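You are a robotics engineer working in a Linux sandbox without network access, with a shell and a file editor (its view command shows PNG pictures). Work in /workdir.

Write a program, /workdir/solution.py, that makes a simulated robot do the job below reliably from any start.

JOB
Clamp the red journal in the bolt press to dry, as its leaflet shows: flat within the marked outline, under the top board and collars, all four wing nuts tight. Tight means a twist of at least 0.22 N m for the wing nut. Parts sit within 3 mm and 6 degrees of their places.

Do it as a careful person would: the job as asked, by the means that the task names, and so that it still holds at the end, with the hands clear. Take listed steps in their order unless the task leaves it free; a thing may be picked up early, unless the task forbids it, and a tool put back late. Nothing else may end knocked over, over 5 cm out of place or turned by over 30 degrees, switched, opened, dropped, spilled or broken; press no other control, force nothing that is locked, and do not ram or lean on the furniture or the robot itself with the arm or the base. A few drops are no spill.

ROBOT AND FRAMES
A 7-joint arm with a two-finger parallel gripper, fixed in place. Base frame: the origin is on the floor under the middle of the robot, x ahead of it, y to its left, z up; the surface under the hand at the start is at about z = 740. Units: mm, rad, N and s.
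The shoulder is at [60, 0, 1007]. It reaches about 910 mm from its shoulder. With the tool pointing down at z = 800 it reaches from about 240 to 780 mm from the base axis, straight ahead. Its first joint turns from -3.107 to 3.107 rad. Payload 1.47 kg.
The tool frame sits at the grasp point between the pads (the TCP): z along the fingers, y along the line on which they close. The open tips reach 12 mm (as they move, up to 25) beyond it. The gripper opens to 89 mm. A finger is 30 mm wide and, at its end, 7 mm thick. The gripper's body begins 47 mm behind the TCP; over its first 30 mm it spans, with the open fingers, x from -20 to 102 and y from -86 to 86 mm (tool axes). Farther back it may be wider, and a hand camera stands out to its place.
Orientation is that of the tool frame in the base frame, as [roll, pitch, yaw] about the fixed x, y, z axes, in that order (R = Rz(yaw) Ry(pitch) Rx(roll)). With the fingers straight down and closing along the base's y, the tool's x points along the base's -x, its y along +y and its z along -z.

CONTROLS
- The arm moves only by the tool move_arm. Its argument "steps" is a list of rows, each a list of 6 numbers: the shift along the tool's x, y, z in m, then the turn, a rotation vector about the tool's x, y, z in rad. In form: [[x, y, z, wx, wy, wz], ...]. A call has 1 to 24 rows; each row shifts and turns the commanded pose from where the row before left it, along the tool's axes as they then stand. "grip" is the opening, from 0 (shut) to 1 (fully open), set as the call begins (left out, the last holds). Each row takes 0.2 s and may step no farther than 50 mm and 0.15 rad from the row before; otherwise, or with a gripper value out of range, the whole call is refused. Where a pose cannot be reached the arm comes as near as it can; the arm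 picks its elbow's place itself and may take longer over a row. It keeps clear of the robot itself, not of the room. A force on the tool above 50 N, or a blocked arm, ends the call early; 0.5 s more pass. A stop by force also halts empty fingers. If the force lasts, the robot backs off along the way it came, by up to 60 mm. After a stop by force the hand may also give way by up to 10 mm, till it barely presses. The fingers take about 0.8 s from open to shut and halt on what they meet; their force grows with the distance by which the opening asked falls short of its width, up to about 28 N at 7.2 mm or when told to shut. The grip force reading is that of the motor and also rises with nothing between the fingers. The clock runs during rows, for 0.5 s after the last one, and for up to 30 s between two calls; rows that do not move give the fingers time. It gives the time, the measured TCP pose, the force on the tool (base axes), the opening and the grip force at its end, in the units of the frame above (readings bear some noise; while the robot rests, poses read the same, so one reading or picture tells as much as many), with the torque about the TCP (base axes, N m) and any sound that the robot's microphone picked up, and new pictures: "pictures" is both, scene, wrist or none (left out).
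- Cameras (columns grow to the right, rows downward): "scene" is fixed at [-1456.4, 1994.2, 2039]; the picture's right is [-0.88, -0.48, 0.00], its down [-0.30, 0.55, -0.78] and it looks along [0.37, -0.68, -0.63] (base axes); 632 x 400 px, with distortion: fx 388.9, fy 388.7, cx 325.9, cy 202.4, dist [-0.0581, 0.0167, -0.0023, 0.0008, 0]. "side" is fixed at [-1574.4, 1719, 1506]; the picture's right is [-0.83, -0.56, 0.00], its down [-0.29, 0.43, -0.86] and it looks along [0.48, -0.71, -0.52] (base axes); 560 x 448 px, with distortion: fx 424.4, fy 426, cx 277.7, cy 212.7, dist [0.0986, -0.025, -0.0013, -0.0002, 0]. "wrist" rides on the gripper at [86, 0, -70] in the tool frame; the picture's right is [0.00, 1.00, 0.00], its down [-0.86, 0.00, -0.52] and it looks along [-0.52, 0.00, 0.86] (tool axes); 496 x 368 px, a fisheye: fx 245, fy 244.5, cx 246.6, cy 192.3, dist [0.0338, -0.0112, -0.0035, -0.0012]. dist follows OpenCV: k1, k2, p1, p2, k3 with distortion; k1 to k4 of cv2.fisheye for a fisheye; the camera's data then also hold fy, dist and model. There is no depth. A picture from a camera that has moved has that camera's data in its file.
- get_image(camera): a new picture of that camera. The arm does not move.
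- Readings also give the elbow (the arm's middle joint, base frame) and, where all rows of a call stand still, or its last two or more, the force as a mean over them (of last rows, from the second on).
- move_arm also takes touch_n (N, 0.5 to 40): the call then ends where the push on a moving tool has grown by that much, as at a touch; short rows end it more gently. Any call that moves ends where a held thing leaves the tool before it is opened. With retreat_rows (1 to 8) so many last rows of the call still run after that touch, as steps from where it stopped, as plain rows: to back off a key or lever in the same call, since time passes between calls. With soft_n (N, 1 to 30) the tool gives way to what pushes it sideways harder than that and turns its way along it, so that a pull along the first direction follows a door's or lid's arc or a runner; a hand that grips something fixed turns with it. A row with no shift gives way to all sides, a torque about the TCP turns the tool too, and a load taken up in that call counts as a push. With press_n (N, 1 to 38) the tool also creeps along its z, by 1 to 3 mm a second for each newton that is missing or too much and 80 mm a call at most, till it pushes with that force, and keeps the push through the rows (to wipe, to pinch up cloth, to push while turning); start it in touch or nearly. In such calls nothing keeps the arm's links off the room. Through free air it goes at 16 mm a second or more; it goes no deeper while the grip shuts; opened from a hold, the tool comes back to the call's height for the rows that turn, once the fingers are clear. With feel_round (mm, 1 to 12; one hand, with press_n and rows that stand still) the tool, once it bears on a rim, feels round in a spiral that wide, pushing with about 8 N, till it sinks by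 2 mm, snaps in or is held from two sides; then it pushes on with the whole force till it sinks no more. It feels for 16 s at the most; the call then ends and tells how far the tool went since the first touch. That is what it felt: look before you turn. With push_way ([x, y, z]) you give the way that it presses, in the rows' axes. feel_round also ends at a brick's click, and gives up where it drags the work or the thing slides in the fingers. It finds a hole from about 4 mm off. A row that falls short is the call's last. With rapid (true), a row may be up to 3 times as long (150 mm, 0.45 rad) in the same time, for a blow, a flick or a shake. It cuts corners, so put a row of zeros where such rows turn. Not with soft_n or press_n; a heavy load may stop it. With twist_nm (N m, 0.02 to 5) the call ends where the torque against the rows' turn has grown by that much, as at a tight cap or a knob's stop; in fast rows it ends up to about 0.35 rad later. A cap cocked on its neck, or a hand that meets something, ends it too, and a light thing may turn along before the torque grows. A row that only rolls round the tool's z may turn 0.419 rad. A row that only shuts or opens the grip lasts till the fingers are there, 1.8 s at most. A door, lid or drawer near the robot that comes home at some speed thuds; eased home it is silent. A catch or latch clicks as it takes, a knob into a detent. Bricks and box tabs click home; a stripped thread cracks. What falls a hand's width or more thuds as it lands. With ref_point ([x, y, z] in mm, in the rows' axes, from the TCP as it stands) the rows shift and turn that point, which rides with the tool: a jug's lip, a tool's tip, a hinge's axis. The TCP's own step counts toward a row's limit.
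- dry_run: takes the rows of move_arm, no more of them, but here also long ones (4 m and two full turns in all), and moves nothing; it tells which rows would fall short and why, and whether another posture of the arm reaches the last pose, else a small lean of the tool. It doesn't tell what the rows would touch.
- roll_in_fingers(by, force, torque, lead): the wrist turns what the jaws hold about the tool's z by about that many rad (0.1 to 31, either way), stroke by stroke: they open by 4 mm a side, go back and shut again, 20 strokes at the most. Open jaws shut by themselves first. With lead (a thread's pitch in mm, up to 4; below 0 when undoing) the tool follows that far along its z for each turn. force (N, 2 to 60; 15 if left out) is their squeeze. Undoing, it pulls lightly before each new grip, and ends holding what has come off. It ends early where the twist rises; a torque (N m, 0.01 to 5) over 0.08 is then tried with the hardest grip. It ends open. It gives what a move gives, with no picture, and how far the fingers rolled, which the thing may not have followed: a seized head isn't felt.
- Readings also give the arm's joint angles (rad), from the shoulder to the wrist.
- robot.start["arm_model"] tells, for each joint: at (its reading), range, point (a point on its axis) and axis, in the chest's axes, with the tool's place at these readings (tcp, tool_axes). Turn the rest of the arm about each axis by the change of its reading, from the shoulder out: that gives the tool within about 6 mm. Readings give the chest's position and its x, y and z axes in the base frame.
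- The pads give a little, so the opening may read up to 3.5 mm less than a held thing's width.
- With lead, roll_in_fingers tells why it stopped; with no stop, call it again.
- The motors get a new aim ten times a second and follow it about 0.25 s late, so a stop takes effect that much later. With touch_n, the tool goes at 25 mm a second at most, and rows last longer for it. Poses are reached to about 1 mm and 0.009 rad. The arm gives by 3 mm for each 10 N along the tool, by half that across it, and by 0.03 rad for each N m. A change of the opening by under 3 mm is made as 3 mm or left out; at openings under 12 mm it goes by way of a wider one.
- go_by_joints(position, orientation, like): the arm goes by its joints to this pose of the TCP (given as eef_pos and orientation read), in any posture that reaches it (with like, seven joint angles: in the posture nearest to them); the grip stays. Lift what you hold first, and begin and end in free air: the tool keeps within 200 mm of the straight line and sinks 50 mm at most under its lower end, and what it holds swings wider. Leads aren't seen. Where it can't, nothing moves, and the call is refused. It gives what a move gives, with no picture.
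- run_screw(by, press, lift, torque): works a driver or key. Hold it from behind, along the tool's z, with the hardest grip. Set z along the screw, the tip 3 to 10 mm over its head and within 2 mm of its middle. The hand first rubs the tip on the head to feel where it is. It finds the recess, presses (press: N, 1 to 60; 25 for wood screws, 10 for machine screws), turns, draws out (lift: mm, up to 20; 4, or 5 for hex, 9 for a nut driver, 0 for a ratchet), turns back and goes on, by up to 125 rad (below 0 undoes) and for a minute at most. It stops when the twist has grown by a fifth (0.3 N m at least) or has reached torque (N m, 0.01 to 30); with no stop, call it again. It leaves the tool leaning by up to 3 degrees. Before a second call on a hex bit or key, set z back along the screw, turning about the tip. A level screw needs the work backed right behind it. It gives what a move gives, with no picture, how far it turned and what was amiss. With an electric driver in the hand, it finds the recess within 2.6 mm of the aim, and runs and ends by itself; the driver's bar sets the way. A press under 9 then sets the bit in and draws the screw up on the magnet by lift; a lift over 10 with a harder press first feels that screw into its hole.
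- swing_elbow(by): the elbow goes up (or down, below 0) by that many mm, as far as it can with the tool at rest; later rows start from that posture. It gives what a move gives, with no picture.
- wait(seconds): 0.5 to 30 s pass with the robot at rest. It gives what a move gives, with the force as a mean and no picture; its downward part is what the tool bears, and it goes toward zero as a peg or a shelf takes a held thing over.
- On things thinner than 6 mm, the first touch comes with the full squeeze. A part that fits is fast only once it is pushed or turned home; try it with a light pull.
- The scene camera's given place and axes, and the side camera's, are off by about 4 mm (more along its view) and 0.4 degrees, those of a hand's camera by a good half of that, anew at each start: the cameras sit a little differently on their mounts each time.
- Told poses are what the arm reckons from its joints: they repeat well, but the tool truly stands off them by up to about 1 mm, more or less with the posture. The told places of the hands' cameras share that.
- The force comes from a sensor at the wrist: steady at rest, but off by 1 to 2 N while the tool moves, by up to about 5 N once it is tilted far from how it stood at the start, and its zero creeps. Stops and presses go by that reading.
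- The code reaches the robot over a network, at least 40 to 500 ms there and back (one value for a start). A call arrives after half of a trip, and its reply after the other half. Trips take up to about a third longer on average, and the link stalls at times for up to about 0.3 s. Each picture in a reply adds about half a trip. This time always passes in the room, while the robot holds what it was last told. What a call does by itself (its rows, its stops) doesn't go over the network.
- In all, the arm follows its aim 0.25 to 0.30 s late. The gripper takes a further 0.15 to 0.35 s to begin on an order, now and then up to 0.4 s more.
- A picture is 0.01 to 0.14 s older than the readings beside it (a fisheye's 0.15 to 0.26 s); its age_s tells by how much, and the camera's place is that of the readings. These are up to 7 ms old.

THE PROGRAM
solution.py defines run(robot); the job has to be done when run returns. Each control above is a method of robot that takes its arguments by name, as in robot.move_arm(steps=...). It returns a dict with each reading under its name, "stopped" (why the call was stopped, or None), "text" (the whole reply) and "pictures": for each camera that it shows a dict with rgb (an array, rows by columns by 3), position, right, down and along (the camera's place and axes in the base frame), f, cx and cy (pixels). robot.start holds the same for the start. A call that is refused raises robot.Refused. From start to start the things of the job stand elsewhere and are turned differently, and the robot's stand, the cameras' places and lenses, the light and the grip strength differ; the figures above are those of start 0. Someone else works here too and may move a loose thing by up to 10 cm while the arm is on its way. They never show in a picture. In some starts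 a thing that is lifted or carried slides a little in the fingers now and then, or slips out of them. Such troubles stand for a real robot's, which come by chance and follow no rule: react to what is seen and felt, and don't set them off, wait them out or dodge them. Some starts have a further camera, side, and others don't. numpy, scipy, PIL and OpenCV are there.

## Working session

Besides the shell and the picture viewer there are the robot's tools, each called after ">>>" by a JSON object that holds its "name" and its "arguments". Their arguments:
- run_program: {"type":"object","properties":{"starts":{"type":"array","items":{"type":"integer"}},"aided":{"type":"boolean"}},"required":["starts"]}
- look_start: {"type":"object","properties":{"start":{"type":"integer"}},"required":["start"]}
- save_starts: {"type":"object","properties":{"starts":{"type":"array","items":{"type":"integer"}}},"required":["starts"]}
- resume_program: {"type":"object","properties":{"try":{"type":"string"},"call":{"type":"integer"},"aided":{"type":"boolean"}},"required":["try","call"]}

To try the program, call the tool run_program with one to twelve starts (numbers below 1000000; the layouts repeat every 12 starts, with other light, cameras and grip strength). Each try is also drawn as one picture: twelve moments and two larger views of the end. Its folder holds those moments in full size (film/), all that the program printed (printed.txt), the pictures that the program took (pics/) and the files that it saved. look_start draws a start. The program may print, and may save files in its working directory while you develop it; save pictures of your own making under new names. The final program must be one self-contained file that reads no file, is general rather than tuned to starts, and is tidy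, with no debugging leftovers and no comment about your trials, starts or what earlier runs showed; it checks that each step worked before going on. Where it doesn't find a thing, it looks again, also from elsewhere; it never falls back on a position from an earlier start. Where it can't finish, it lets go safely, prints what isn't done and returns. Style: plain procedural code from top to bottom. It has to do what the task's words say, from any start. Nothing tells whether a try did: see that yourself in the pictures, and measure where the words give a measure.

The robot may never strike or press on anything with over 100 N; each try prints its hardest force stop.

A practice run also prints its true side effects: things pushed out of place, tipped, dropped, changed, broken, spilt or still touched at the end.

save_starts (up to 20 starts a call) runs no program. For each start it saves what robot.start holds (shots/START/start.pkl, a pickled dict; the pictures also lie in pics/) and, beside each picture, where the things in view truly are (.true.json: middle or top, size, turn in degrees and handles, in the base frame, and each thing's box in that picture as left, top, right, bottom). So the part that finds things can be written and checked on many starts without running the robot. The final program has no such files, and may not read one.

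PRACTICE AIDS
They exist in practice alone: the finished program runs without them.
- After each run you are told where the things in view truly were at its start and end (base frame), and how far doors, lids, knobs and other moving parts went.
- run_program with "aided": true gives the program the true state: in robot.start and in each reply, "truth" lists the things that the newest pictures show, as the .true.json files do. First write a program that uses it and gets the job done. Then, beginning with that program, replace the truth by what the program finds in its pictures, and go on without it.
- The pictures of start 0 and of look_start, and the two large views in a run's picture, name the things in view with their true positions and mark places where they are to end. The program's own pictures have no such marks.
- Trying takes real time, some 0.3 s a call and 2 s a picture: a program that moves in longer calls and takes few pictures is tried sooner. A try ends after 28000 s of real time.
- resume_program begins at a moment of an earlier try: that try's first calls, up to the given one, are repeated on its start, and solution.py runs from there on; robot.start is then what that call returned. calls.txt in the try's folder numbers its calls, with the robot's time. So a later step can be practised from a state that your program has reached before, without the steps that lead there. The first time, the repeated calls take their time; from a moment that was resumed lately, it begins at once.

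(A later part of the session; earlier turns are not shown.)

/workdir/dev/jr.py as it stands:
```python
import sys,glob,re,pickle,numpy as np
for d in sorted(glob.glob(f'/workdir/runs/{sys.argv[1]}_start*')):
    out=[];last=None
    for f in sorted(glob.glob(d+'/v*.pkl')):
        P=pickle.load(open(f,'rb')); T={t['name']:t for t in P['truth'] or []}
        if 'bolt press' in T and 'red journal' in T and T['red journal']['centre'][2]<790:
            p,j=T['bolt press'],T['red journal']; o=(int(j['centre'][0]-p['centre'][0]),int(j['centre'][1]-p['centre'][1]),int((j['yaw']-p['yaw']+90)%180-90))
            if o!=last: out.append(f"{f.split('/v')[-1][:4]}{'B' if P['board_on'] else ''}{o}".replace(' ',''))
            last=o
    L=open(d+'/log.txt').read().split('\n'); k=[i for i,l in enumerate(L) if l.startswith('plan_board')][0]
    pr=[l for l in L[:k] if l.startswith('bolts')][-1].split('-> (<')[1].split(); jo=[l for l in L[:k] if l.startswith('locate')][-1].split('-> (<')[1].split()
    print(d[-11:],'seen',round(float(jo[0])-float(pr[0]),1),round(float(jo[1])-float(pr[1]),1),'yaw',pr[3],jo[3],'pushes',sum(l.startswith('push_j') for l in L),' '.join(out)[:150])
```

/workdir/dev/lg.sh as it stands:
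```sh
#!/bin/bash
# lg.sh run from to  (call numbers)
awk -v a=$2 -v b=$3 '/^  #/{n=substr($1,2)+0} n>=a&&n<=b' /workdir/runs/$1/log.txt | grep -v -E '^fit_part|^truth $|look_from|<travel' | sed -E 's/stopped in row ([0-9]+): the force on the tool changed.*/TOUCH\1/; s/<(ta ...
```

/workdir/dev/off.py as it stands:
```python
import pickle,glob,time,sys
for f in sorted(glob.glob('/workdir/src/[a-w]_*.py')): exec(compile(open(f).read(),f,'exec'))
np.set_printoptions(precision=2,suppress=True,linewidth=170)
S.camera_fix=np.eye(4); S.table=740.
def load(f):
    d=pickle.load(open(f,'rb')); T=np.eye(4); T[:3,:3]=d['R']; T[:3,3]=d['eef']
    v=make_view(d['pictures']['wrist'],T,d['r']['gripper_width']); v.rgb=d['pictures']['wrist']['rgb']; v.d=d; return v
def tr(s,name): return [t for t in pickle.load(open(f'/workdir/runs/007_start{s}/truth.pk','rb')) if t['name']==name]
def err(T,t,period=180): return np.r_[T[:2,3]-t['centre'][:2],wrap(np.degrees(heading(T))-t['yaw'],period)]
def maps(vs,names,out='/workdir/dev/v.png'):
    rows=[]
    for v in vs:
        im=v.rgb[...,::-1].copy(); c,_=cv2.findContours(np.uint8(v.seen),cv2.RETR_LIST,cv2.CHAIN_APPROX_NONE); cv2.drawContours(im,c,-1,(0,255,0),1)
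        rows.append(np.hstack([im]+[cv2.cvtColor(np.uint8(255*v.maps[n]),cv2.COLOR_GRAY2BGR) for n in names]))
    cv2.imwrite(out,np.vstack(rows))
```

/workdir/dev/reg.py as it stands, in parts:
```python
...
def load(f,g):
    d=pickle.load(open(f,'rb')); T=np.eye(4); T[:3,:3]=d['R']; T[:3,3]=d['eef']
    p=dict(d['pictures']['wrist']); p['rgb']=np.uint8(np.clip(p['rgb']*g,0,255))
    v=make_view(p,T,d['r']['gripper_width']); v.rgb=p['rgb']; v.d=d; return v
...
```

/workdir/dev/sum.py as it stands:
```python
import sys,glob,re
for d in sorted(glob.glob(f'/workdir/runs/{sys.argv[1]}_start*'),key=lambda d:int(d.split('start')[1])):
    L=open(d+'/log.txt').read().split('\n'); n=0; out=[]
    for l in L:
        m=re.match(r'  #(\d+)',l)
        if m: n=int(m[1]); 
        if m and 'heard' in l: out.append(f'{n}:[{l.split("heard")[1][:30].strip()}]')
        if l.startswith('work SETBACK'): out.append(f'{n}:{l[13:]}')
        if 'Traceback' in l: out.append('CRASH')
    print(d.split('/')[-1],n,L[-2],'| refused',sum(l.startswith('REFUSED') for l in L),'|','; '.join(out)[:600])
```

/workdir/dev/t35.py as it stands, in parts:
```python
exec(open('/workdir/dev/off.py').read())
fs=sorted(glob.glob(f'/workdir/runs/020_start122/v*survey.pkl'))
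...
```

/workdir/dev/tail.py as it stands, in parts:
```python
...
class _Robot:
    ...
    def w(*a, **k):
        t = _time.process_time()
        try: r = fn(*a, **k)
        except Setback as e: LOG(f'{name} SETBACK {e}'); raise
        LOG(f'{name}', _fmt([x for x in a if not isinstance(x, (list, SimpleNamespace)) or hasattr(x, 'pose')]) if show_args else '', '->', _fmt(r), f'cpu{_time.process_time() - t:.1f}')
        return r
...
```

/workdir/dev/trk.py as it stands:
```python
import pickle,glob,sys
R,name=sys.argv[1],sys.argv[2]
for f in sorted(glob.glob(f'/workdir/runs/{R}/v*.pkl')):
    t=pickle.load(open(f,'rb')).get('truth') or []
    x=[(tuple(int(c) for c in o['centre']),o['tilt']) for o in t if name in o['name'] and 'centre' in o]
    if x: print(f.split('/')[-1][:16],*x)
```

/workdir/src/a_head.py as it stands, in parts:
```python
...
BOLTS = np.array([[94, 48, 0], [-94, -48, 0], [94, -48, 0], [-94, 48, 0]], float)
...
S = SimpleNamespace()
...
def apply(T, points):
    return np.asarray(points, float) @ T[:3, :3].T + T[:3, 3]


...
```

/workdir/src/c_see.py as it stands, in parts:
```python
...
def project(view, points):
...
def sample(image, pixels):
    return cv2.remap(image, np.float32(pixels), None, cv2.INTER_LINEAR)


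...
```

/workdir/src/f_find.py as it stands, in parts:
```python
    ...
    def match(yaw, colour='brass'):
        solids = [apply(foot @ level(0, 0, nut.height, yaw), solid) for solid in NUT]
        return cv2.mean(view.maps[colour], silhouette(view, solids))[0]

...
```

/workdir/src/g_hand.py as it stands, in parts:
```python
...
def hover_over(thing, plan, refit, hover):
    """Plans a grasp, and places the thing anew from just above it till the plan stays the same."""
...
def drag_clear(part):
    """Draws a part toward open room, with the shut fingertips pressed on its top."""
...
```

```bash
cd /workdir; cat > dev/fails.py <<'E'
import sys,glob,re,pickle,numpy as np
# for each setback: last part fit and the true parts near the tool
for d in sorted(glob.glob(f'/workdir/runs/{sys.argv[1]}_start*')):
    L=open(d+'/log.txt').read().split('\n'); n=0; fit=plan=last=''
    for l in L:
        if m:=re.match(r'  #(\d+)',l): n=int(m[1]); last=l
        if l.startswith('fit_part'): fit=l
        if l.startswith('plan_part'): plan=l
        if l.startswith('work SETBACK') and re.search(sys.argv[2],l):
            f=[f for f in sorted(glob.glob(d+'/v*.pkl')) if int(f.split('/')[-1][1:5])<=n and re.search('hover|drag|work',f.split('/')[-1])][-1]
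            T=pickle.load(open(f,'rb'))['truth']; p=np.array([float(x) for x in re.search(r'<([-\d.]+) ([-\d.]+)',fit).groups()])
            near=[(t['name'][-4:],*map(int,t['centre']),int(t['yaw']),t['tilt']) for t in T if t['name'] in('wing nut','black collar') and np.hypot(*(t['centre'][:2]-p))<45]
            print(d[-3:],n,l[13:50],'|',fit.split('->')[1].split('cpu')[0],'|',plan.split('->')[-1].split('cpu')[0],re.search(r'w[\d.]+/',last)[0],near)
E
python3 dev/fails.py 020 "close on|met something on|where it was|come down|go over"
```

```text
120 150 the collar isn't where it was |  (<363.9 -1.5 739.4 y112.5 z1.00>, 0.00)  |  w0.0/ [('llar', 378, -33, 746, -22, 0)]
120 320 the collar isn't where it was |  (<548.4 -99.0 813.4 y112.5 z1.00>, 0.00)  |  <518.6 -56.9 841.1 y105.8 z-1.00> o40 fetch  w40.0/ [('llar', 513, -92, 848, -4, 0)]
121 416 the press isn't where it was |  (<400.6 496.9 739.1 y22.7 z1.00>, 0.64)  |  <400.6 496.9 779.4 y-157.3 z-1.00> o22 mount  w4.2/ [(' nut', 401, 496, 751, -157, 0)]
121 504 the fingers didn't close on the nut |  (<398.4 496.4 739.1 y53.6 z1.00>, 0.74)  |  <398.4 496.4 779.4 y53.6 z-1.00> o22 mount  w18.6/ [(' nut', 400, 498, 751, 54, 0), (' nut', 401, 499, 765, -176, 21)]
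121 616 the fingers didn't close on the nut |  (<449.4 -94.6 747.6 y164.8 z0.00>, 0.89)  |  <448.8 -88.3 767.4 y63.4 z-0.99> o57 fetch  w22.4/ [(' nut', 452, -85, 748, 164, 90)]
121 843 the fingers didn't close on the nut |  (<406.5 506.3 747.6 y-44.6 z0.00>, 0.76)  |  <394.6 494.2 765.6 y45.5 z-1.00> o57 fetch  w20.1/ [(' nut', 406, 495, 751, 53, 0), (' nut', 398, 514, 749, -122, 136)]
121 895 the fingers didn't close on the nut |  (<412.5 502.1 747.6 y-108.6 z0.00>, 0.72)  |  <391.6 509.1 765.6 y161.4 z-1.00> o57 stand up  w20.1/ []
121 935 the nut isn't where it was |  (<374.6 462.4 739.1 y112.1 z1.00>, 0.00)  |  <391.6 509.1 765.6 y161.4 z-1.00> o57 stand up  w0.0/ [(' nut', 399, 481, 748, -49, 90)]
121 1003 the fingers didn't close on the nut |  (<406.9 489.5 747.6 y-50.0 z0.00>, 0.84)  |  <390.0 475.4 765.6 y-140.0 z-1.00> o57 stand up  w22.4/ [(' nut', 399, 481, 748, -49, 90), (' nut', 396, 512, 748, 169, 122)]
121 1044 the fingers didn't close on the nut |  (<396.7 511.6 752.9 y66.2 z-0.52>, 0.68)  |  <414.5 503.7 765.6 y-23.8 z-1.00> o57 stand up  w23.2/ [(' nut', 396, 492, 748, -103, 90), (' nut', 409, 521, 748, 170, 90)]
121 1090 the fingers didn't close on the nut |  (<410.9 515.5 747.5 y-115.5 z0.00>, 0.73)  |  <391.1 525.0 765.6 y154.5 z-1.00> o57 stand up  w0.0/ [(' nut', 397, 503, 748, -29, 90), (' nut', 408, 528, 748, 92, 90)]
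122 431 the nut isn't where it was |  (<641.6 56.9 748.0 y89.5 z0.00>, 0.46)  |  <533.0 -253.4 841.2 y84.3 z-1.00> o40 mount  w0.0/ [(' nut', 654, 57, 748, 90, 90)]
124 312 the collar didn't go over its bolt |  (<361.3 222.0 739.5 y112.5 z1.00>, 0.86)  |  <361.3 222.0 767.2 y-53.6 z-1.00> o40 mount  w22.0/ [('llar', 361, 220, 751, 35, 90)]
124 380 the collar didn't go over its bolt |  (<361.1 218.7 739.5 y90.0 z1.00>, 0.83)  |  <361.1 218.7 767.2 y36.0 z-1.00> o40 mount  w22.0/ [('llar', 361, 219, 751, 126, 90)]
124 423 the collar isn't where it was |  (<408.6 232.5 751.5 y117.5 z0.00>, 0.07)  |  <361.1 218.7 767.2 y36.0 z-1.00> o40 mount  w0.0/ [('llar', 373, 223, 746, 140, 0)]
124 790 the nut isn't where it was |  (<462.5 68.7 739.5 y72.8 z1.00>, 0.00)  |  <485.7 150.1 766.0 y57.6 z-1.00> o57 stand up  w56.4/ []
125 660 the fingers didn't close on the nut |  (<759.0 -128.2 739.4 y42.2 z1.00>, 0.75)  |  <759.0 -128.2 779.7 y-137.8 z-1.00> o22 mount  w17.2/ [(' nut', 754, -132, 751, -137, 180)]
125 693 the fingers didn't close on the nut |  (<758.7 -127.5 739.4 y45.8 z1.00>, 0.75)  |  <758.7 -127.5 779.7 y-134.2 z-1.00> o22 mount  w16.8/ [(' nut', 754, -132, 751, -137, 180)]
125 808 the fingers didn't come down on the n |  (<755.1 -132.8 739.4 y41.9 z1.00>, 0.66)  |  <516.3 -132.8 853.7 y21.3 z-1.00> o22 mount  w0.0/ []
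127 628 the fingers didn't close on the nut |  (<703.9 -157.8 813.4 y107.2 z1.00>, 0.67)  |  <703.9 -157.8 853.7 y-72.8 z-1.00> o22 mount  w16.7/ [('llar', 728, -185, 820, -139, 0), (' nut', 707, -163, 825, -74, 180)]
127 663 the fingers didn't close on the nut |  (<705.6 -157.9 813.4 y98.3 z1.00>, 0.63)  |  <705.6 -157.9 853.7 y-81.7 z-1.00> o22 mount  w16.7/ [('llar', 728, -185, 820, -139, 0), (' nut', 707, -164, 825, -74, 180)]
127 713 the fingers didn't close on the nut |  (<697.5 -141.4 813.4 y105.9 z1.00>, 0.68)  |  <697.5 -141.4 853.7 y-74.1 z-1.00> o22 mount  w16.7/ [(' nut', 700, -146, 825, -74, 180)]
127 747 the fingers didn't close on the nut |  (<697.0 -140.8 813.4 y106.0 z1.00>, 0.69)  |  <697.0 -140.8 853.7 y-74.0 z-1.00> o22 mount  w17.3/ [(' nut', 700, -146, 825, -74, 180)]
127 805 the fingers didn't close on the nut |  (<700.3 -152.4 813.4 y105.1 z1.00>, 0.61)  |  <700.3 -152.4 853.7 y105.1 z-1.00> o22 mount  w17.3/ [('llar', 728, -185, 820, -139, 0), (' nut', 700, -146, 825, -74, 180)]
127 855 the fingers didn't close on the nut |  (<679.6 -185.6 813.4 y104.2 z1.00>, 0.68)  |  <679.6 -185.6 853.7 y-75.8 z-1.00> o22 mount  w17.3/ [(' nut', 682, -191, 825, -75, 180)]
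127 892 the fingers didn't close on the nut |  (<678.1 -185.5 813.4 y102.0 z1.00>, 0.67)  |  <678.1 -185.5 853.7 y-78.0 z-1.00> o22 mount  w0.0/ [(' nut', 682, -191, 825, -75, 180)]
129 145 the fingers didn't come down on the c |  (<719.4 24.8 739.4 y112.5 z1.00>, 0.83)  |  w0.0/ [('llar', 720, 25, 746, 79, 0)]
129 288 the fingers didn't close on the colla |  (<277.9 -50.6 751.4 y-151.0 z0.00>, 0.81)  |  <274.3 -44.1 770.3 y-61.0 z-0.96> o40 fetch  w12.0/ [('llar', 276, -47, 751, -33, 90)]
129 744 the fingers met something on their wa |  (<794.6 131.2 747.8 y87.5 z0.00>, 0.87)  |  <810.0 130.5 770.2 y-2.5 z-0.85> o57 fetch  w56.9/ [(' nut', 806, 131, 748, 88, 90)]
130 188 the fingers didn't close on the colla |  (<409.3 -50.3 739.4 y90.0 z1.00>, 0.87)  |  <409.3 -50.3 767.1 y14.3 z-1.00> o40 mount  w0.0/ [('llar', 407, -50, 746, 125, 0)]
130 292 the fingers met something on their wa |  (<849.4 -283.4 751.4 y-88.9 z0.00>, 0.78)  |  <835.6 -283.7 770.1 y1.1 z-0.70> o40 fetch  w40.1/ [('llar', 820, -281, 751, -168, 90)]
130 320 the fingers met something on their wa |  (<839.8 -279.3 751.4 y90.1 z0.00>, 0.78)  |  <838.0 -279.3 770.1 y0.1 z-0.70> o40 fetch  w40.1/ [('llar', 820, -281, 751, -168, 90)]
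130 373 the fingers met something on their wa |  (<853.1 -286.4 751.4 y-88.4 z0.00>, 0.78)  |  <839.3 -286.8 770.1 y1.6 z-0.70> o40 fetch  w40.1/ [('llar', 820, -281, 751, -168, 90)]
130 456 the collar didn't go over its bolt |  (<476.7 -422.8 739.4 y90.0 z1.00>, 0.73)  |  <476.7 -422.8 767.1 y-45.4 z-1.00> o40 mount  w22.1/ [('llar', 476, -423, 751, -135, 90)]
130 521 the collar didn't go over its bolt |  (<479.9 -420.1 739.4 y90.0 z1.00>, 0.71)  |  <479.9 -420.1 767.1 y-45.0 z-1.00> o40 mount  w22.1/ [('llar', 480, -421, 751, -135, 90)]
131 324 the nut isn't where it was |  (<597.0 -304.9 739.6 y76.3 z1.00>, 0.00)  | plan_part SETBACK no clear way to grasp the nut w0.0/ [('llar', 588, -264, 820, -68, 0)]
131 351 the nut isn't where it was |  (<575.0 -269.0 739.6 y79.8 z1.00>, 0.00)  |  <591.6 -329.4 766.1 y-108.5 z-1.00> o57 fetch  w56.8/ [('llar', 588, -264, 820, -68, 0), (' nut', 608, -246, 825, 156, 0)]
131 378 the nut isn't where it was |  (<597.1 -172.6 739.6 y-172.8 z1.00>, 0.00)  |  <659.0 -214.0 767.3 y-28.9 z-1.00> o33 fetch  w32.8/ []
131 406 the nut isn't where it was |  (<603.2 -259.4 739.6 y148.1 z1.00>, 0.00)  |  <651.4 -303.3 779.9 y-22.3 z-1.00> o22 mount  w22.1/ [('llar', 588, -264, 820, -68, 0), (' nut', 608, -246, 825, 156, 0)]
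131 622 the nut isn't where it was |  (<753.2 37.1 739.6 y140.8 z1.00>, 0.00)  |  <695.7 96.4 766.1 y115.8 z-1.00> o57 stand up  w57.1/ []
```

```bash
cd /workdir; for r in 016 017 018; do python3 dev/sum.py $r | cut -c1-330; done
```

```text
016_start0 429 END 742.0 | refused 7 | 183:[: thud]; 183:the collar slipped out of the fingers; 295:the nut slipped out of the fingers; 418:no way there
016_start1 277 END 430.1 | refused 1 | 268:no clear way to reach it
016_start2 994 END 2087.9 | refused 8 | 56:no way there; 58:no way there; 60:no way there; 844:no clear way to reach it; 862:no clear way to reach it; 882:no clear way to reach it; 900:no collar is to be seen; 919:no collar is to be seen; 938:no collar is to be seen; 957:no collar is to be seen; 974:no collar is to be seen; 993:
016_start3 351 END 717.4 | refused 0 | 200:the collar isn't where it was; 342:no clear way to reach it
016_start4 336 END 552.2 | refused 0 | 327:no clear way to reach it
016_start5 748 END 1462.4 | refused 5 | 128:the fingers didn't close on the collar; 202:the fingers didn't close on the collar; 258:[: thud]; 258:the collar slipped out of the fingers; 332:[: thud]; 332:the nut slipped out of the fingers; 604:[: thud]; 604:the nut slipped out of the fingers; 605:[: thud]; 622:no collar is to be 
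016_start6 831 END 1462.1 | refused 4 | 168:the collar doesn't stay in one place; 272:no clear way to grasp the collar; 331:no clear way to grasp the nut; 388:the nut slipped out of the fingers; 409:[: thud, thud]; 578:no clear way to grasp the nut; 685:the bolt isn't as it was; 704:no clear way to grasp the nut; 722:no clear wa
016_start7 459 END 996.7 | refused 2 | 222:no clear way to reach it; 247:no clear way to grasp the collar; 275:no clear way to reach it; 311:the fingers didn't close on the collar; 330:no clear way to grasp the collar; 358:no clear way to reach it; 395:no clear way to reach it; 423:no clear way to grasp the collar; 450:no clear 
016_start8 448 END 831.0 | refused 3 | 182:the fingers didn't close on the collar; 439:no clear way to reach it
016_start9 633 END 1128.4 | refused 0 | 481:no clear way to grasp the nut; 502:no clear way to grasp the nut; 522:no clear way to grasp the nut; 540:no clear way to grasp the nut; 558:no clear way to grasp the nut; 575:no clear way to grasp the nut; 594:no clear way to grasp the nut; 613:no clear way to grasp the nut; 632:no cle
016_start10 353 END 712.2 | refused 0 | 142:the fingers didn't close on the collar; 344:no clear way to reach it
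016_start11 330 END 636.1 | refused 0 | 185:[: thud]; 185:the collar slipped out of the fingers; 203:no clear way to grasp the collar; 220:no clear way to grasp the collar; 240:no clear way to grasp the collar; 258:no clear way to grasp the collar; 275:no clear way to grasp the collar; 295:no clear way to grasp the collar; 311:n
017_start0 1017 END 1904.0 | refused 1 | 97:the board has shifted too far in the fingers; 583:the nut slipped out of the fingers
017_start1 1077 END 1895.6 | refused 9 | 75:the fingers didn't close on the board; 507:the nut slipped out of the fingers; 527:[: thud]; 624:no nut is to be seen
017_start2 1182 END 2380.2 | refused 6 | 111:the press isn't where it was; 536:the nut slipped out of the fingers; 556:[: thud]; 560:no nut is to be seen; 614:the fingers didn't close on the nut; 649:the fingers didn't close on the nut; 681:the fingers didn't close on the nut
017_start5 995 END 1864.1 | refused 0 | 151:the fingers didn't close on the collar; 291:the nut slipped out of the fingers; 313:no clear way to grasp the nut; 336:no clear way to grasp the nut; 462:the nut slipped out of the fingers; 598:no clear way to grasp the nut; 630:the nut slipped out of the fingers; 665:the nut slipped o
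017_start7 992 END 2278.9 | refused 1 | 131:the fingers didn't close on the collar; 166:the bolt isn't as it was
017_start9 1016 END 1878.2 | refused 2 | 
018_start3 948 END 2076.9 | refused 2 | 
018_start4 939 END 1731.8 | refused 0 | 92:the fingers didn't close on the board; 361:the fingers didn't close on the nut
018_start6 970 END 1849.1 | refused 6 | 234:the collar isn't where it was
018_start8 1008 END 2009.9 | refused 2 | 135:the press isn't where it was
018_start10 1042 END 2277.2 | refused 1 | 268:the nut didn't take the thread; 517:the nut didn't take the thread; 620:the fingers met something on their way down to the nut
018_start11 898 END 1708.2 | refused 6 | 131:[: thud]; 131:the collar slipped out of the fingers; 387:[: thud]; 387:the nut slipped out of the fingers; 445:[: thud]; 445:the nut slipped out of the fingers; 485:the nut slipped out of the fingers; 509:[: thud]; 721:no nut is to be seen; 745:no clear way to grasp the nut; 768:no cl
```

```bash
cd /workdir; cat > dev/crops.py <<'E'
exec(open('/workdir/dev/off.py').read())
# collect close views of loose parts with truth
out=[]
for d in sorted(glob.glob('/workdir/runs/01[678]_start*')+glob.glob('/workdir/runs/02*_start*')):
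    for f in sorted(glob.glob(d+'/v*hover_over.pkl')+glob.glob(d+'/v*drag_clear.pkl')):
        P=pickle.load(open(f,'rb'))
        if not P.get('truth') or not P.get('board_on'): continue
        ts=[t for t in P['truth'] if t['name'] in('wing nut','black collar')]
        if not ts: continue
        cam=np.array(P['pictures']['wrist']['position']); ref=cam if 'drag' in f else P['eef']
        t=min(ts,key=lambda t:np.hypot(*(t['centre'][:2]-ref[:2])))
        b=apply(P['press'],BOLTS)
        if np.hypot(*(t['centre'][:2]-ref[:2]))>40 or np.hypot(*(b[:,:2]-t['centre'][:2]).T).min()<6: continue
        out.append((f,t))
pickle.dump(out,open('/workdir/dev/close.pk','wb'))
import collections; print(collections.Counter((t['name'][-4:],int(round(t['tilt']/30)*30),int(t['centre'][2]>790)+int(t['centre'][2]>840)) for f,t in out))
E
python3 dev/crops.py; cat > dev/t38.py <<'E'
exec(open('/workdir/dev/off.py').read())
L=pickle.load(open('/workdir/dev/close.pk','rb')); rng=np.random.default_rng(1)
def crop(f,t,names):
    v=load(f); S.camera_fix=v.d['fix']; p=project(v,t['centre']); r=28/np.linalg.norm(v.camera[:3,3]-t['centre'])*245
    g=np.float32(np.dstack(np.meshgrid(np.linspace(-r,r,120),np.linspace(-r,r,120)))+p)
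    ims=[cv2.remap(np.ascontiguousarray(v.rgb[...,::-1]),g,None,cv2.INTER_CUBIC)]+[cv2.cvtColor(np.uint8(255*sample(v.maps[n],g)),cv2.COLOR_GRAY2BGR) for n in names]
    cv2.putText(ims[0],f.split('start')[1].split('/')[0]+' t'+str(t['tilt']),(2,12),0,.4,(0,255,0)); return np.vstack(ims)
def uniq(L):
    seen=set();o=[]
    for f,t in L:
        k=(f.split('/')[-2],t['centre'][0]//30,t['centre'][1]//30)
        if k not in seen: seen.add(k); o.append((f,t))
    return o
if __name__=='__main__':
    side=uniq([x for x in L if 'collar' in x[1]['name'] and 60<x[1]['tilt']<120])[:7]; up=uniq([x for x in L if 'collar' in x[1]['name'] and not 60<x[1]['tilt']<120]); up=[up[i] for i in rng.permutation(len(up))[:14-len(side)]]
    inv=uniq([x for x in L if 'nut' in x[1]['name'] and x[1]['tilt']>150])[:5]; nu=uniq([x for x in L if 'nut' in x[1]['name'] and x[1]['tilt']<20]); nu=[nu[i] for i in rng.permutation(len(nu))[:14-len(inv)]]
    cv2.imwrite('/workdir/dev/v.png',np.vstack([np.hstack([crop(f,t,['grey','dark']) for f,t in side+up]),np.hstack([crop(f,t,['brass','dark']) for f,t in inv+nu])]))
E
python3 dev/t38.py
```

```text
Counter({('llar', 0, 0): 213, (' nut', 90, 0): 207, (' nut', 0, 1): 165, (' nut', 0, 0): 49, ('llar', 90, 0): 27, (' nut', 90, 1): 11, (' nut', 180, 1): 11, ('llar', 0, 2): 9, (' nut', 120, 0): 8, (' nut', 180, 0): 7, (' nut', 0, 2): 7, ('llar', 180, 1): 3, (' nut', 120, 1): 2, (' nut', 150, 0): 2, ('llar', 0, 1): 2, (' nut', 30, 0): 1})
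```

View /workdir/dev/v.png

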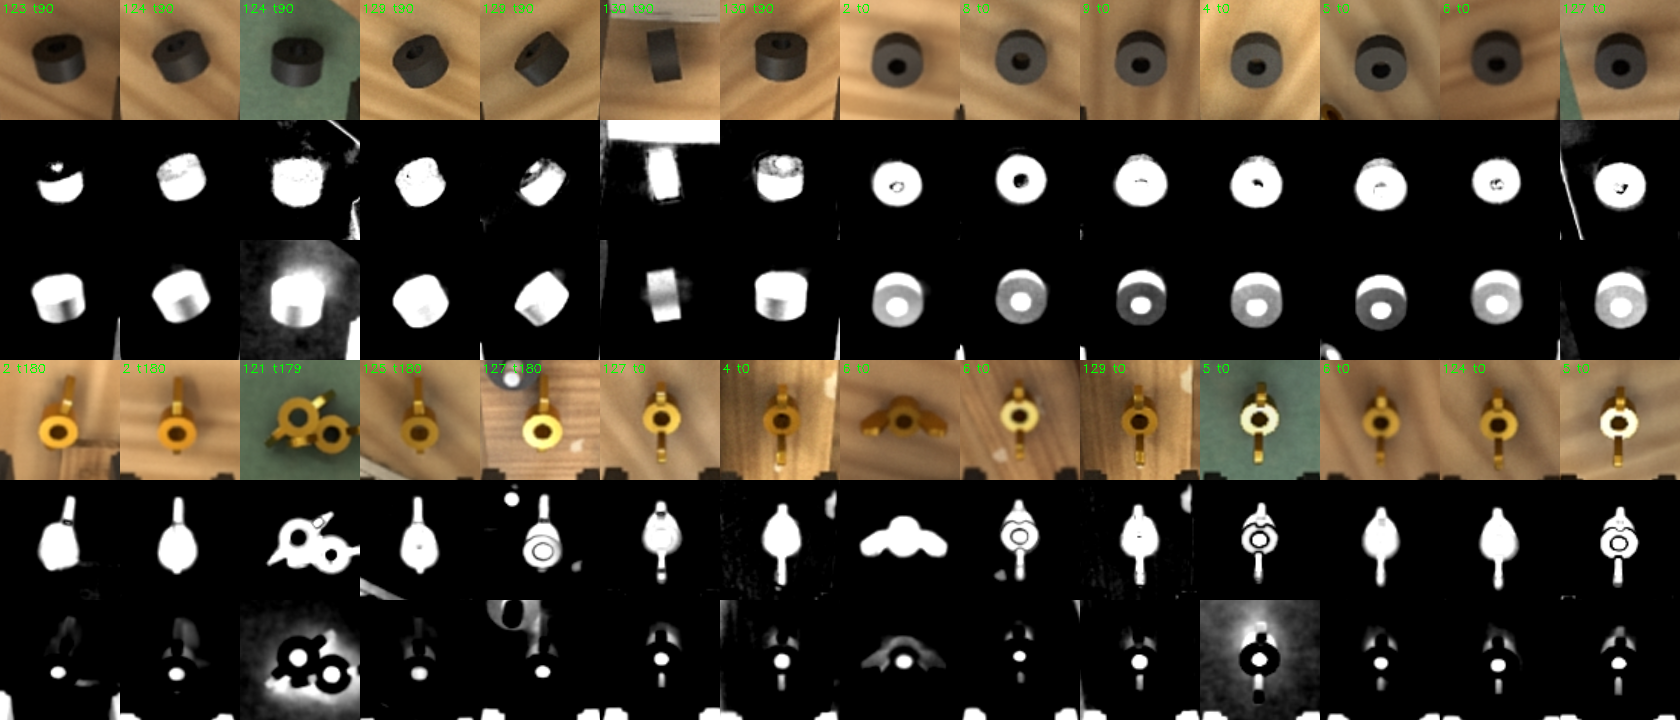

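```bash
cd /workdir; grep -n "passed its limit" runs/020_start121/log.txt | cut -c1-250; grep TIGHT runs/020_start124/log.txt; dev/lg.sh 020_start121 362 422 170 | grep -v -E "^nuts|measure_press|open_to|settle_at"; python3 dev/trk.py 020_start121 "wing nut" 2>/dev/null | head -0
```

```text
916:  #616 1024.3 shut<pick_up<take_part n1 (grip=0.00) [451.5, -88.5, 772.3] y63.0 F[-0.9, 0.6, 5.2] Tz0.0 w22.4/28  stopped in row 1: the force on the tool passed its limit at 50 N (the readi stops so far: 1, the hardest at 50 N
TIGHT ROUTE [ 1.29 82.48 81.34] <423.2 -39.4 935.1 y-57.0 z-0.97> <637.5 -116.7 931.9 y27.0 z-1.00>
  #364 606.8 go_by_joints<swing_to<<genexpr> n0  [370.9, 72.8, 931.2] y167.9 F[-0.2, 0.1, -0.1] Tz0.02 w57.4/0 q[ 0.27 -0.48 -0.04  2.6  -0.02  1.02 -2.68] 
  #366 609.1 look<look<hover_over n1  [370.3, 73.7, 821.1] y167.8 F[-0.2, 0.4, -0.4] Tz0.01 w57.4/0  
truth nut [404.0, 156.0, 748.0] 140 t90 | nut [382.0, 71.0, 748.0] -99 t90
plan_part  -> <370.5 73.5 765.6 y171.6 z-1.00> o57 stand up
  #368 613.0 feel_to<pick_up n8 (touch_n=4) [371.3, 73.9, 765.7] y171.5 F[0.1, 0.2, -0.2] Tz0.01 w57.4/0  
  #369 614.8 feel_to<pick_up n8 (touch_n=3) [370.8, 73.1, 761.3] y171.9 F[-0.1, 0.4, -0.3] Tz0.01 w57.4/0  TOUCH6
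  #370 615.8 feel_to<pick_up n4 (touch_n=3) [371.0, 73.2, 761.3] y172.0 F[0.0, 0.4, -0.2] Tz0.01 w57.4/0  TOUCH2
  #373 619.9 shut<pick_up n1 (grip=0.00) [371.2, 73.4, 764.0] y171.5 F[0.1, 0.2, -0.5] Tz0.01 w40.7/28  
  #374 621.3 move_to<pick_up n4  [370.9, 73.7, 808.6] y171.5 F[0.0, 0.3, -0.7] Tz0.01 w40.7/28  
  #376 628.9 go_by_joints<swing_to<<genexpr> n0  [404.5, 489.2, 937.1] y113.1 F[-0.4, 0.2, -2.1] Tz-0.04 w40.7/28 q[ 0.57  0.43  0.05  1.94  1.49  1.2  -2.33] 
  #378 632.8 feel_to<set_down<stand_up n9 (touch_n=4) [404.0, 489.5, 777.8] y113.3 F[-0.7, 0.5, -2.1] Tz-0.05 w40.7/28  
  #379 635.8 feel_to<set_down<stand_up n24 (touch_n=3) [403.8, 489.6, 767.9] y113.3 F[-0.3, 0.3, -1.4] Tz-0.02 w40.7/28  TOUCH12
  #380 637.1 feel_to<set_down<stand_up n18 (touch_n=3) [403.8, 489.5, 767.9] y113.3 F[-0.3, 0.4, -1.3] Tz-0.02 w40.7/28  TOUCH3
  #382 639.8 move_to<let_go<set_down n3  [404.0, 488.5, 812.8] y113.2 F[-0.4, 0.3, -1.9] Tz-0.03 w56.2/0  
plan_part  -> <400.3 497.7 779.4 y-156.9 z-1.00> o22 mount
  #385 645.3 go_by_joints<swing_to<<genexpr> n0  [400.5, 497.3, 934.8] y-156.7 F[-0.3, 0.1, -0.6] Tz0.01 w21.7/0 q[ 0.93  0.47  0.05  1.5  -0.03  1.17 -2.56] 
  #387 647.4 look<look<hover_over n1  [399.7, 497.7, 834.4] y-157.3 F[0.0, 0.3, -0.4] Tz0.01 w21.7/0  
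truth nut [401.0, 496.0, 751.0] -157 t0
plan_part  -> <400.6 496.9 779.4 y-157.3 z-1.00> o22 mount
  #390 652.3 feel_to<pick_up n8 (touch_n=4) [401.0, 496.2, 779.7] y-157.3 F[0.0, 0.1, -0.6] Tz0.01 w21.7/0  
  #393 655.8 shut<pick_up n1 (grip=0.00) [400.9, 497.1, 780.0] y-157.2 F[-0.4, 0.3, -0.4] Tz0.01 w4.2/26  
  #394 657.3 move_to<pick_up n4  [401.0, 496.5, 824.2] y-157.2 F[0.3, 0.4, -1.0] Tz0.02 w4.2/26  
  #396 661.0 go_by_joints<swing_to<<genexpr> n0  [647.8, -119.7, 949.8] y78.4 F[0.0, 0.2, -0.5] Tz0.02 w4.2/26 q[-0.2   0.46  0.    1.48 -0.    1.2  -1.57] 
  #398 662.9 look<look<check_bolt n1  [648.0, -120.1, 918.1] y78.6 F[-0.4, 0.2, -0.8] Tz0.02 w4.2/27  
truth press [597.0, -27.0, 790.0] -89 t0 | journal [597.0, -27.0, 786.0] 91 t180 | board [599.0, -29.0, 820.0] -89 t0 | collar [552.0, -122.0, 820.0] 54 t0 | collar [648.
bolts <598.0 -26.3 773.1 y-88.7 z1.00> -> (<597.8 -24.5 773.1 y-88.7 z1.00>, 0.89)
check_bolt (0) -> [-0.24  1.76  0.  ]
  #401 666.8 feel_to<slip_over_bolts<mount n9 (touch_n=4) [648.9, -119.8, 882.1] y78.6 F[0.1, 0.4, -0.1] Tz0.01 w4.2/26  TOUCH5
  #402 668.1 feel_to<slip_over_bolts<mount n7 (touch_n=4) [648.8, -119.7, 882.1] y78.6 F[-0.5, 0.4, 0.2] Tz0.01 w4.2/26  TOUCH3
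  #403 671.9 slip_over_bolts<mount<mount n3 (press_n=8, feel_round=4) [646.6, -121.2, 875.9] y78.7 F[0.1, -0.1, 0.3] Tz0.02 w4.2/26  stopped in row 3: it sank and bears a
  #404 679.4 slip_over_bolts<mount<mount n3 (press_n=8, feel_round=4) [646.0, -120.9, 875.7] y78.3 F[0.5, 0.1, 0.3] Tz0.02 w4.2/26  stopped in row 3: it sank and bears ag
slip_over_bolts  -> False
  #405 680.2 move_to<mount<mount n1  [647.6, -121.7, 911.2] y78.3 F[0.5, -1.0, 1.7] Tz0.01 w4.2/26  
  #407 681.9 look<look<check_bolt n1  [646.5, -119.3, 912.7] y78.8 F[-0.4, 0.2, -0.7] Tz0.01 w4.2/26  
truth press [595.0, -29.0, 790.0] -90 t0 | journal [595.0, -26.0, 786.0] 89 t180 | board [596.0, -28.0, 820.0] -91 t0 | collar [547.0, -123.0, 820.0] 57 t0 | collar [642.
bolts <598.0 -26.3 773.1 y-88.7 z1.00> -> (<592.0 -27.3 773.1 y-88.7 z1.00>, 0.88)
check_bolt (0) -> [-6.04 -0.98  0.  ]
  #410 685.9 feel_to<slip_over_bolts<mount n9 (touch_n=4) [642.4, -121.4, 882.2] y78.3 F[-0.5, 0.3, 0.3] Tz0.01 w4.2/26  TOUCH5
  #411 687.1 feel_to<slip_over_bolts<mount n7 (touch_n=4) [642.3, -121.4, 882.2] y78.3 F[-0.4, 0.3, 0.0] Tz0.01 w4.2/26  TOUCH3
  #412 691.7 slip_over_bolts<mount<mount n3 (press_n=8, feel_round=4) [641.3, -124.2, 875.9] y78.6 F[0.5, 0.4, 0.0] Tz0.0 w4.2/26  stopped in row 3: it sank and bears aga
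  #413 699.0 slip_over_bolts<mount<mount n3 (press_n=8, feel_round=4) [640.6, -124.1, 875.6] y78.9 F[0.8, 0.4, 0.3] Tz0.0 w4.2/26  stopped in row 3: it sank and bears aga
slip_over_bolts  -> False
  #414 700.6 move_to<mount<mount n1  [641.1, -124.0, 906.6] y79.0 F[-0.3, 0.2, -1.2] Tz0.02 w4.2/26  
  #416 703.1 look<look<check_bolt n1  [647.5, -120.7, 917.2] y78.5 F[-0.1, 0.1, -0.7] Tz0.02 w4.2/26  
truth press [592.0, -30.0, 790.0] -92 t0 | journal [591.0, -27.0, 786.0] 88 t180 | board [592.0, -31.0, 820.0] -92 t0 | collar [541.0, -123.0, 820.0] 53 t0 | collar [636.
bolts <598.0 -26.3 773.1 y-88.7 z1.00> -> (<586.3 -30.4 773.1 y-88.7 z1.00>, 0.88)
check_bolt SETBACK the press isn't where it was
mount SETBACK the press isn't where it was
start_nut SETBACK the press isn't where it was
work SETBACK the press isn't where it was
  #417 704.0 shut<free_hand n1 (grip=0.00) [647.5, -120.7, 917.1] y78.5 F[0.0, 0.1, -0.6] Tz0.02 w4.2/26  
  #418 706.3 feel_to<free_hand n8 (touch_n=6) [647.6, -120.3, 947.3] y78.5 F[-0.5, 0.3, -0.7] Tz0.01 w4.2/26  
  #419 709.5 go_by_joints<swing_to<<genexpr> n0  [399.4, 499.7, 949.8] y55.7 F[0.0, 0.2, -0.5] Tz0.01 w4.2/26 q[ 0.94  0.47  0.04  1.46 -0.02  1.21  0.02] 
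  #421 713.3 feel_to<set_down<put_aside n8 (touch_n=4) [400.0, 498.8, 792.5] y55.7 F[-0.1, 0.4, -0.5] Tz0.02 w4.2/26  
  #422 716.2 feel_to<set_down<put_aside n24 (touch_n=3) [399.6, 499.0, 782.8] y55.7 F[-0.2, -0.1, 0.0] Tz0.02 w4.2/26  TOUCH11
```

```bash
cd /workdir; cat > dev/feel.py <<'E'
import sys,glob,re,numpy as np
for d in sorted(sum((glob.glob(f'/workdir/runs/{r}_start*') for r in sys.argv[1:]),[])):
    L=open(d+'/log.txt').read().split('\n'); out=[]; cur=[]; off=None; P=[]
    for l in L:
        if l.startswith('check_bolt ('): off=l.split('->')[1].split('cpu')[0].strip()
        if m:=re.match(r'  #(\d+) \S+ (\S+) .*?\[([-\d., ]+)\] y.* w([\d.]+)/',l):
            if 'slip_over' in m[2] and 'settle' not in m[2]: cur.append((m[2].startswith('slip'),np.array(eval(m[3])),float(m[4])))
        if l.startswith('slip_over_bolts'):
            k=sum(c[0] for c in cur); kind='n' if cur[0][2]<8 else 'c' if cur[0][2]>21.5 else 'b'
            out.append(kind+(f'{k}{(cur[-1][1]-cur[0][1]).round().astype(int).tolist()}'.replace(' ','') if k else '')+('' if 'True' in l else 'X')); cur=[]
    print(d[-12:],' '.join(out))
E
python3 dev/feel.py 017 018 020; python3 dev/jr.py 017;python3 dev/jr.py 018; python3 dev/jr.py 020
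```

```text
s/017_start0 c c c c c n1[2,1,-6] n2[0,-2,-7] n1[1,-2,-6] n1[2,-1,-6]
s/017_start1 c c1[1,2,-25] c1[-1,2,-26] c1[-1,0,-25] c n1[-2,2,-7] n1[-1,0,-6] n1[-2,3,-7] n
s/017_start2 c c c c c1[-1,-2,-25] n1[-1,-1,-6] n n1[-1,-4,-6] n1[0,-1,-6]
s/017_start5 c c1[0,3,-26] c c c n n n1[1,2,-6]
s/017_start7 c c1[0,-1,-25] c1[0,-1,-26] c c n1[-3,-2,-6] n1[-4,-2,-6] n n1[-3,-2,-6]
s/017_start9 c c1[-1,0,-25] c c1[0,0,-24] c1[-1,1,-25] n1[-3,2,-6] n1[-1,1,-6] n1[-2,2,-6] n
/018_start10 c c1[1,1,-26] c c c1[2,1,-10] n1[-1,-1,-6] n1[2,3,-6] n1[1,1,-6] n1[1,2,-6]
/018_start11 c c c1[-1,-1,-26] c1[-3,0,-25] c1[-2,0,-25] n1[-2,0,-5] n1[-2,3,-7] n1[0,3,-7]
s/018_start3 c c c c c1[0,1,-25] n n1[-1,3,-6] n n1[0,3,-6]
s/018_start4 c c1[0,2,-26] c1[0,3,-26] c c1[1,1,-26] n n1[-1,0,-6] n n1[-1,1,-5]
s/018_start6 c c1[0,-1,-25] c1[0,-2,-25] c1[1,-2,-26] c n1[-2,-1,-6] n1[-2,-3,-6] n1[-3,-3,-6] n1[-4,-2,-6]
s/018_start8 c1[-1,-1,-2] c1[0,0,-25] c1[0,-1,-26] c1[-1,-2,-26] c n1[-1,0,-6] n1[-4,0,-6] n n1[-2,2,-6]
020_start120 c c1[-2,0,-26] c1[-1,0,-24] c1[-2,0,-26]
020_start121 c c c1[-1,-2,-25] c1[-1,0,-25] c n2[-3,-1,-6]X n2[-2,-3,-7]X n n
020_start122 c c c1[-1,1,-25] c c n n1[2,2,-6] n n1[1,3,-6]
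020_start123 c c c c c1[-6,-2,-26] n1[2,0,-6]
020_start124 c c c c c1[-2,-3,-3]X c2[1,0,0]X c2[0,0,0]X c2[6,-4,-1]X c2[0,0,0]X c2[1,0,0]X c2[1,-1,0]X c n1[-1,-2,-6] n1[-1,0,-6] n1[-1,-2,-6] n
020_start125 c c c c c1[0,1,-25] n n1[-2,-1,-6] n1[-2,0,-6] n1[-2,0,-6]
020_start126 c c1[0,-2,-26] c1[-1,-2,-26] c1[2,0,-26] c1[0,-2,-26] n1[-1,-3,-6] n1[-1,-3,-6] n1[0,-3,-6]
020_start127 c c c c c n1[0,-1,-6] n1[-1,-2,-6]
020_start128 c c1[-2,1,-26] c1[-1,1,-26] c1[-3,1,-26] c1[-1,0,-25] n1[-3,-3,-6] n1[-4,-3,-6]
020_start129 c c c c1[0,3,-26] c n n1[-1,0,-6] n
020_start130 c c c c c2[-5,-6,-2]X c2[2,2,0]X c2[1,0,0]X c2[-2,-14,-2]X c2[-4,-8,-2]X c2[0,0,0]X
020_start131 c c c1[0,2,-25] c1[-2,2,-25] c1[0,3,-25] n n1[-1,4,-6] n1[1,4,-6]
/017_start0 seen 0.5 -0.7 yaw y12.0 y12.3 pushes 2 0061(-1,-1,0) 0083(1,0,0) 0279B(1,-1,0) 0365B(1,0,0) 0480B(0,0,0) 0711B(1,0,0)
/017_start1 seen 0.6 0.5 yaw y-89.1 y-88.7 pushes 1 0068(1,2,0) 0108(0,2,0) 0624B(0,1,0)
/017_start2 seen -1.0 0.6 yaw y16.5 y16.5 pushes 1 0063(-1,0,0) 0071(-2,2,1) 0242B(-1,2,1) 0331B(-1,2,0) 0424B(-1,1,1) 0851B(-1,2,0)
/017_start5 seen 0.0 -1.0 yaw y-79.7 y-79.4 pushes 2 0061(1,-2,0) 0108B(-1,-1,1) 0598B(0,-1,0) 0812B(0,-1,1)
/017_start7 seen 1.1 0.0 yaw y19.2 y19.4 pushes 2 0063(-1,-1,0) 0071(-1,1,0) 0082(1,2,0) 0392B(0,1,1) 0493B(1,1,0)
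/017_start9 seen 1.0 0.2 yaw y11.1 y10.9 pushes 3 0061(-1,-2,0) 0069(-1,-1,0) 0077(-2,1,0) 0088(1,1,0) 0314B(1,2,0) 0502B(1,1,0)
018_start10 seen -0.3 -0.1 yaw y53.9 y53.6 pushes 3 0062(-2,1,-1) 0070(-1,0,0) 0092(-1,1,0) 0228B(0,1,0) 0274B(-2,-2,0) 0358B(-1,-1,-1) 0452B(-1,-1,0) 0523B(0,-1,0) 0757B(0,-2,0) 0799B(0,-1,0) 0955B(1,-
018_start11 seen -0.7 0.1 yaw y-90.0 y-89.8 pushes 2 0061(2,1,1) 0069(0,1,1) 0105B(-1,1,0)
/018_start3 seen -0.4 0.4 yaw y7.8 y8.2 pushes 4 0063(-3,0,1) 0074(0,0,1) 0098(0,1,1) 0647B(0,2,1)
/018_start4 seen -0.7 -0.4 yaw y3.3 y2.8 pushes 2 0076(0,0,0)
/018_start6 seen -0.7 0.6 yaw y88.4 y88.4 pushes 4 0067(3,2,1) 0107(-1,1,0) 0373B(-1,2,0) 0465B(-2,2,0) 0558B(-1,1,0)
/018_start8 seen 0.5 1.2 yaw y55.6 y55.6 pushes 3 0064(2,0,-1) 0072(2,1,-1) 0080(1,1,-1) 0091(0,2,0) 0365B(1,2,1) 0498B(0,2,0)
20_start120 seen 0.2 0.0 yaw y12.0 y12.3 pushes 3 0062(-1,1,0) 0074(2,1,0) 0086(1,1,0) 0098(0,1,0)
20_start121 seen -0.1 0.0 yaw y-89.1 y-89.4 pushes 2 0067(0,2,0) 0091(0,0,0) 0199B(1,0,0) 0221B(0,0,0) 0407B(0,3,-1) 0416B(-1,3,0) 0818B(-1,3,-1)
20_start122 seen -0.5 -0.6 yaw y16.5 y16.6 pushes 2 0091(-2,-1,1) 0103(-2,0,1) 0115(-1,0,1) 0548B(0,0,0) 0674B(-1,0,1) 0743B(0,0,1) 0869B(0,-1,0) 1006B(-1,-1,1)
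20_start123 seen -0.3 -0.3 yaw y7.5 y7.5 pushes 0 0063(0,0,0)
20_start124 seen -0.5 -0.5 yaw y4.0 y4.4 pushes 0 0090B(0,0,0) 0366B(-1,0,0) 0503B(0,0,0) 1075B(0,-1,0)
20_start125 seen -0.4 0.1 yaw y-79.6 y-79.4 pushes 3 0061(3,2,1) 0073(1,2,1) 0097(-1,0,1) 0813B(-1,0,0)
20_start126 seen -0.5 -0.3 yaw y88.5 y88.6 pushes 0 0089B(0,1,0) 0529B(-1,1,0) 0904B(0,1,0)
20_start127 seen 0.0 -0.8 yaw y18.9 y18.7 pushes 0 0063(0,0,0) 0387B(0,-1,0) 0585B(1,-1,0) 0845B(0,-1,0)
20_start128 seen -0.8 -0.6 yaw y55.5 y55.7 pushes 2 0064(1,3,0) 0076(1,2,0) 0088(0,0,0) 0172B(-1,0,0) 0195B(0,0,0) 0493B(-1,0,0) 0588B(0,0,0)
20_start129 seen -0.4 -1.4 yaw y10.9 y10.8 pushes 4 0061(-1,-1,0) 0077(-1,2,0) 0085(-1,-1,0) 0119B(-1,0,0) 0188B(-1,-1,0) 0616B(-1,0,0) 0723B(-1,-1,0)
20_start130 seen -0.4 -0.2 yaw y54.1 y54.3 pushes 3 0061(-1,-4,0) 0073(1,-1,0) 0097(0,0,0)
20_start131 seen 0.1 -0.8 yaw y-90.0 y-89.9 pushes 0 0090B(0,0,0)
```

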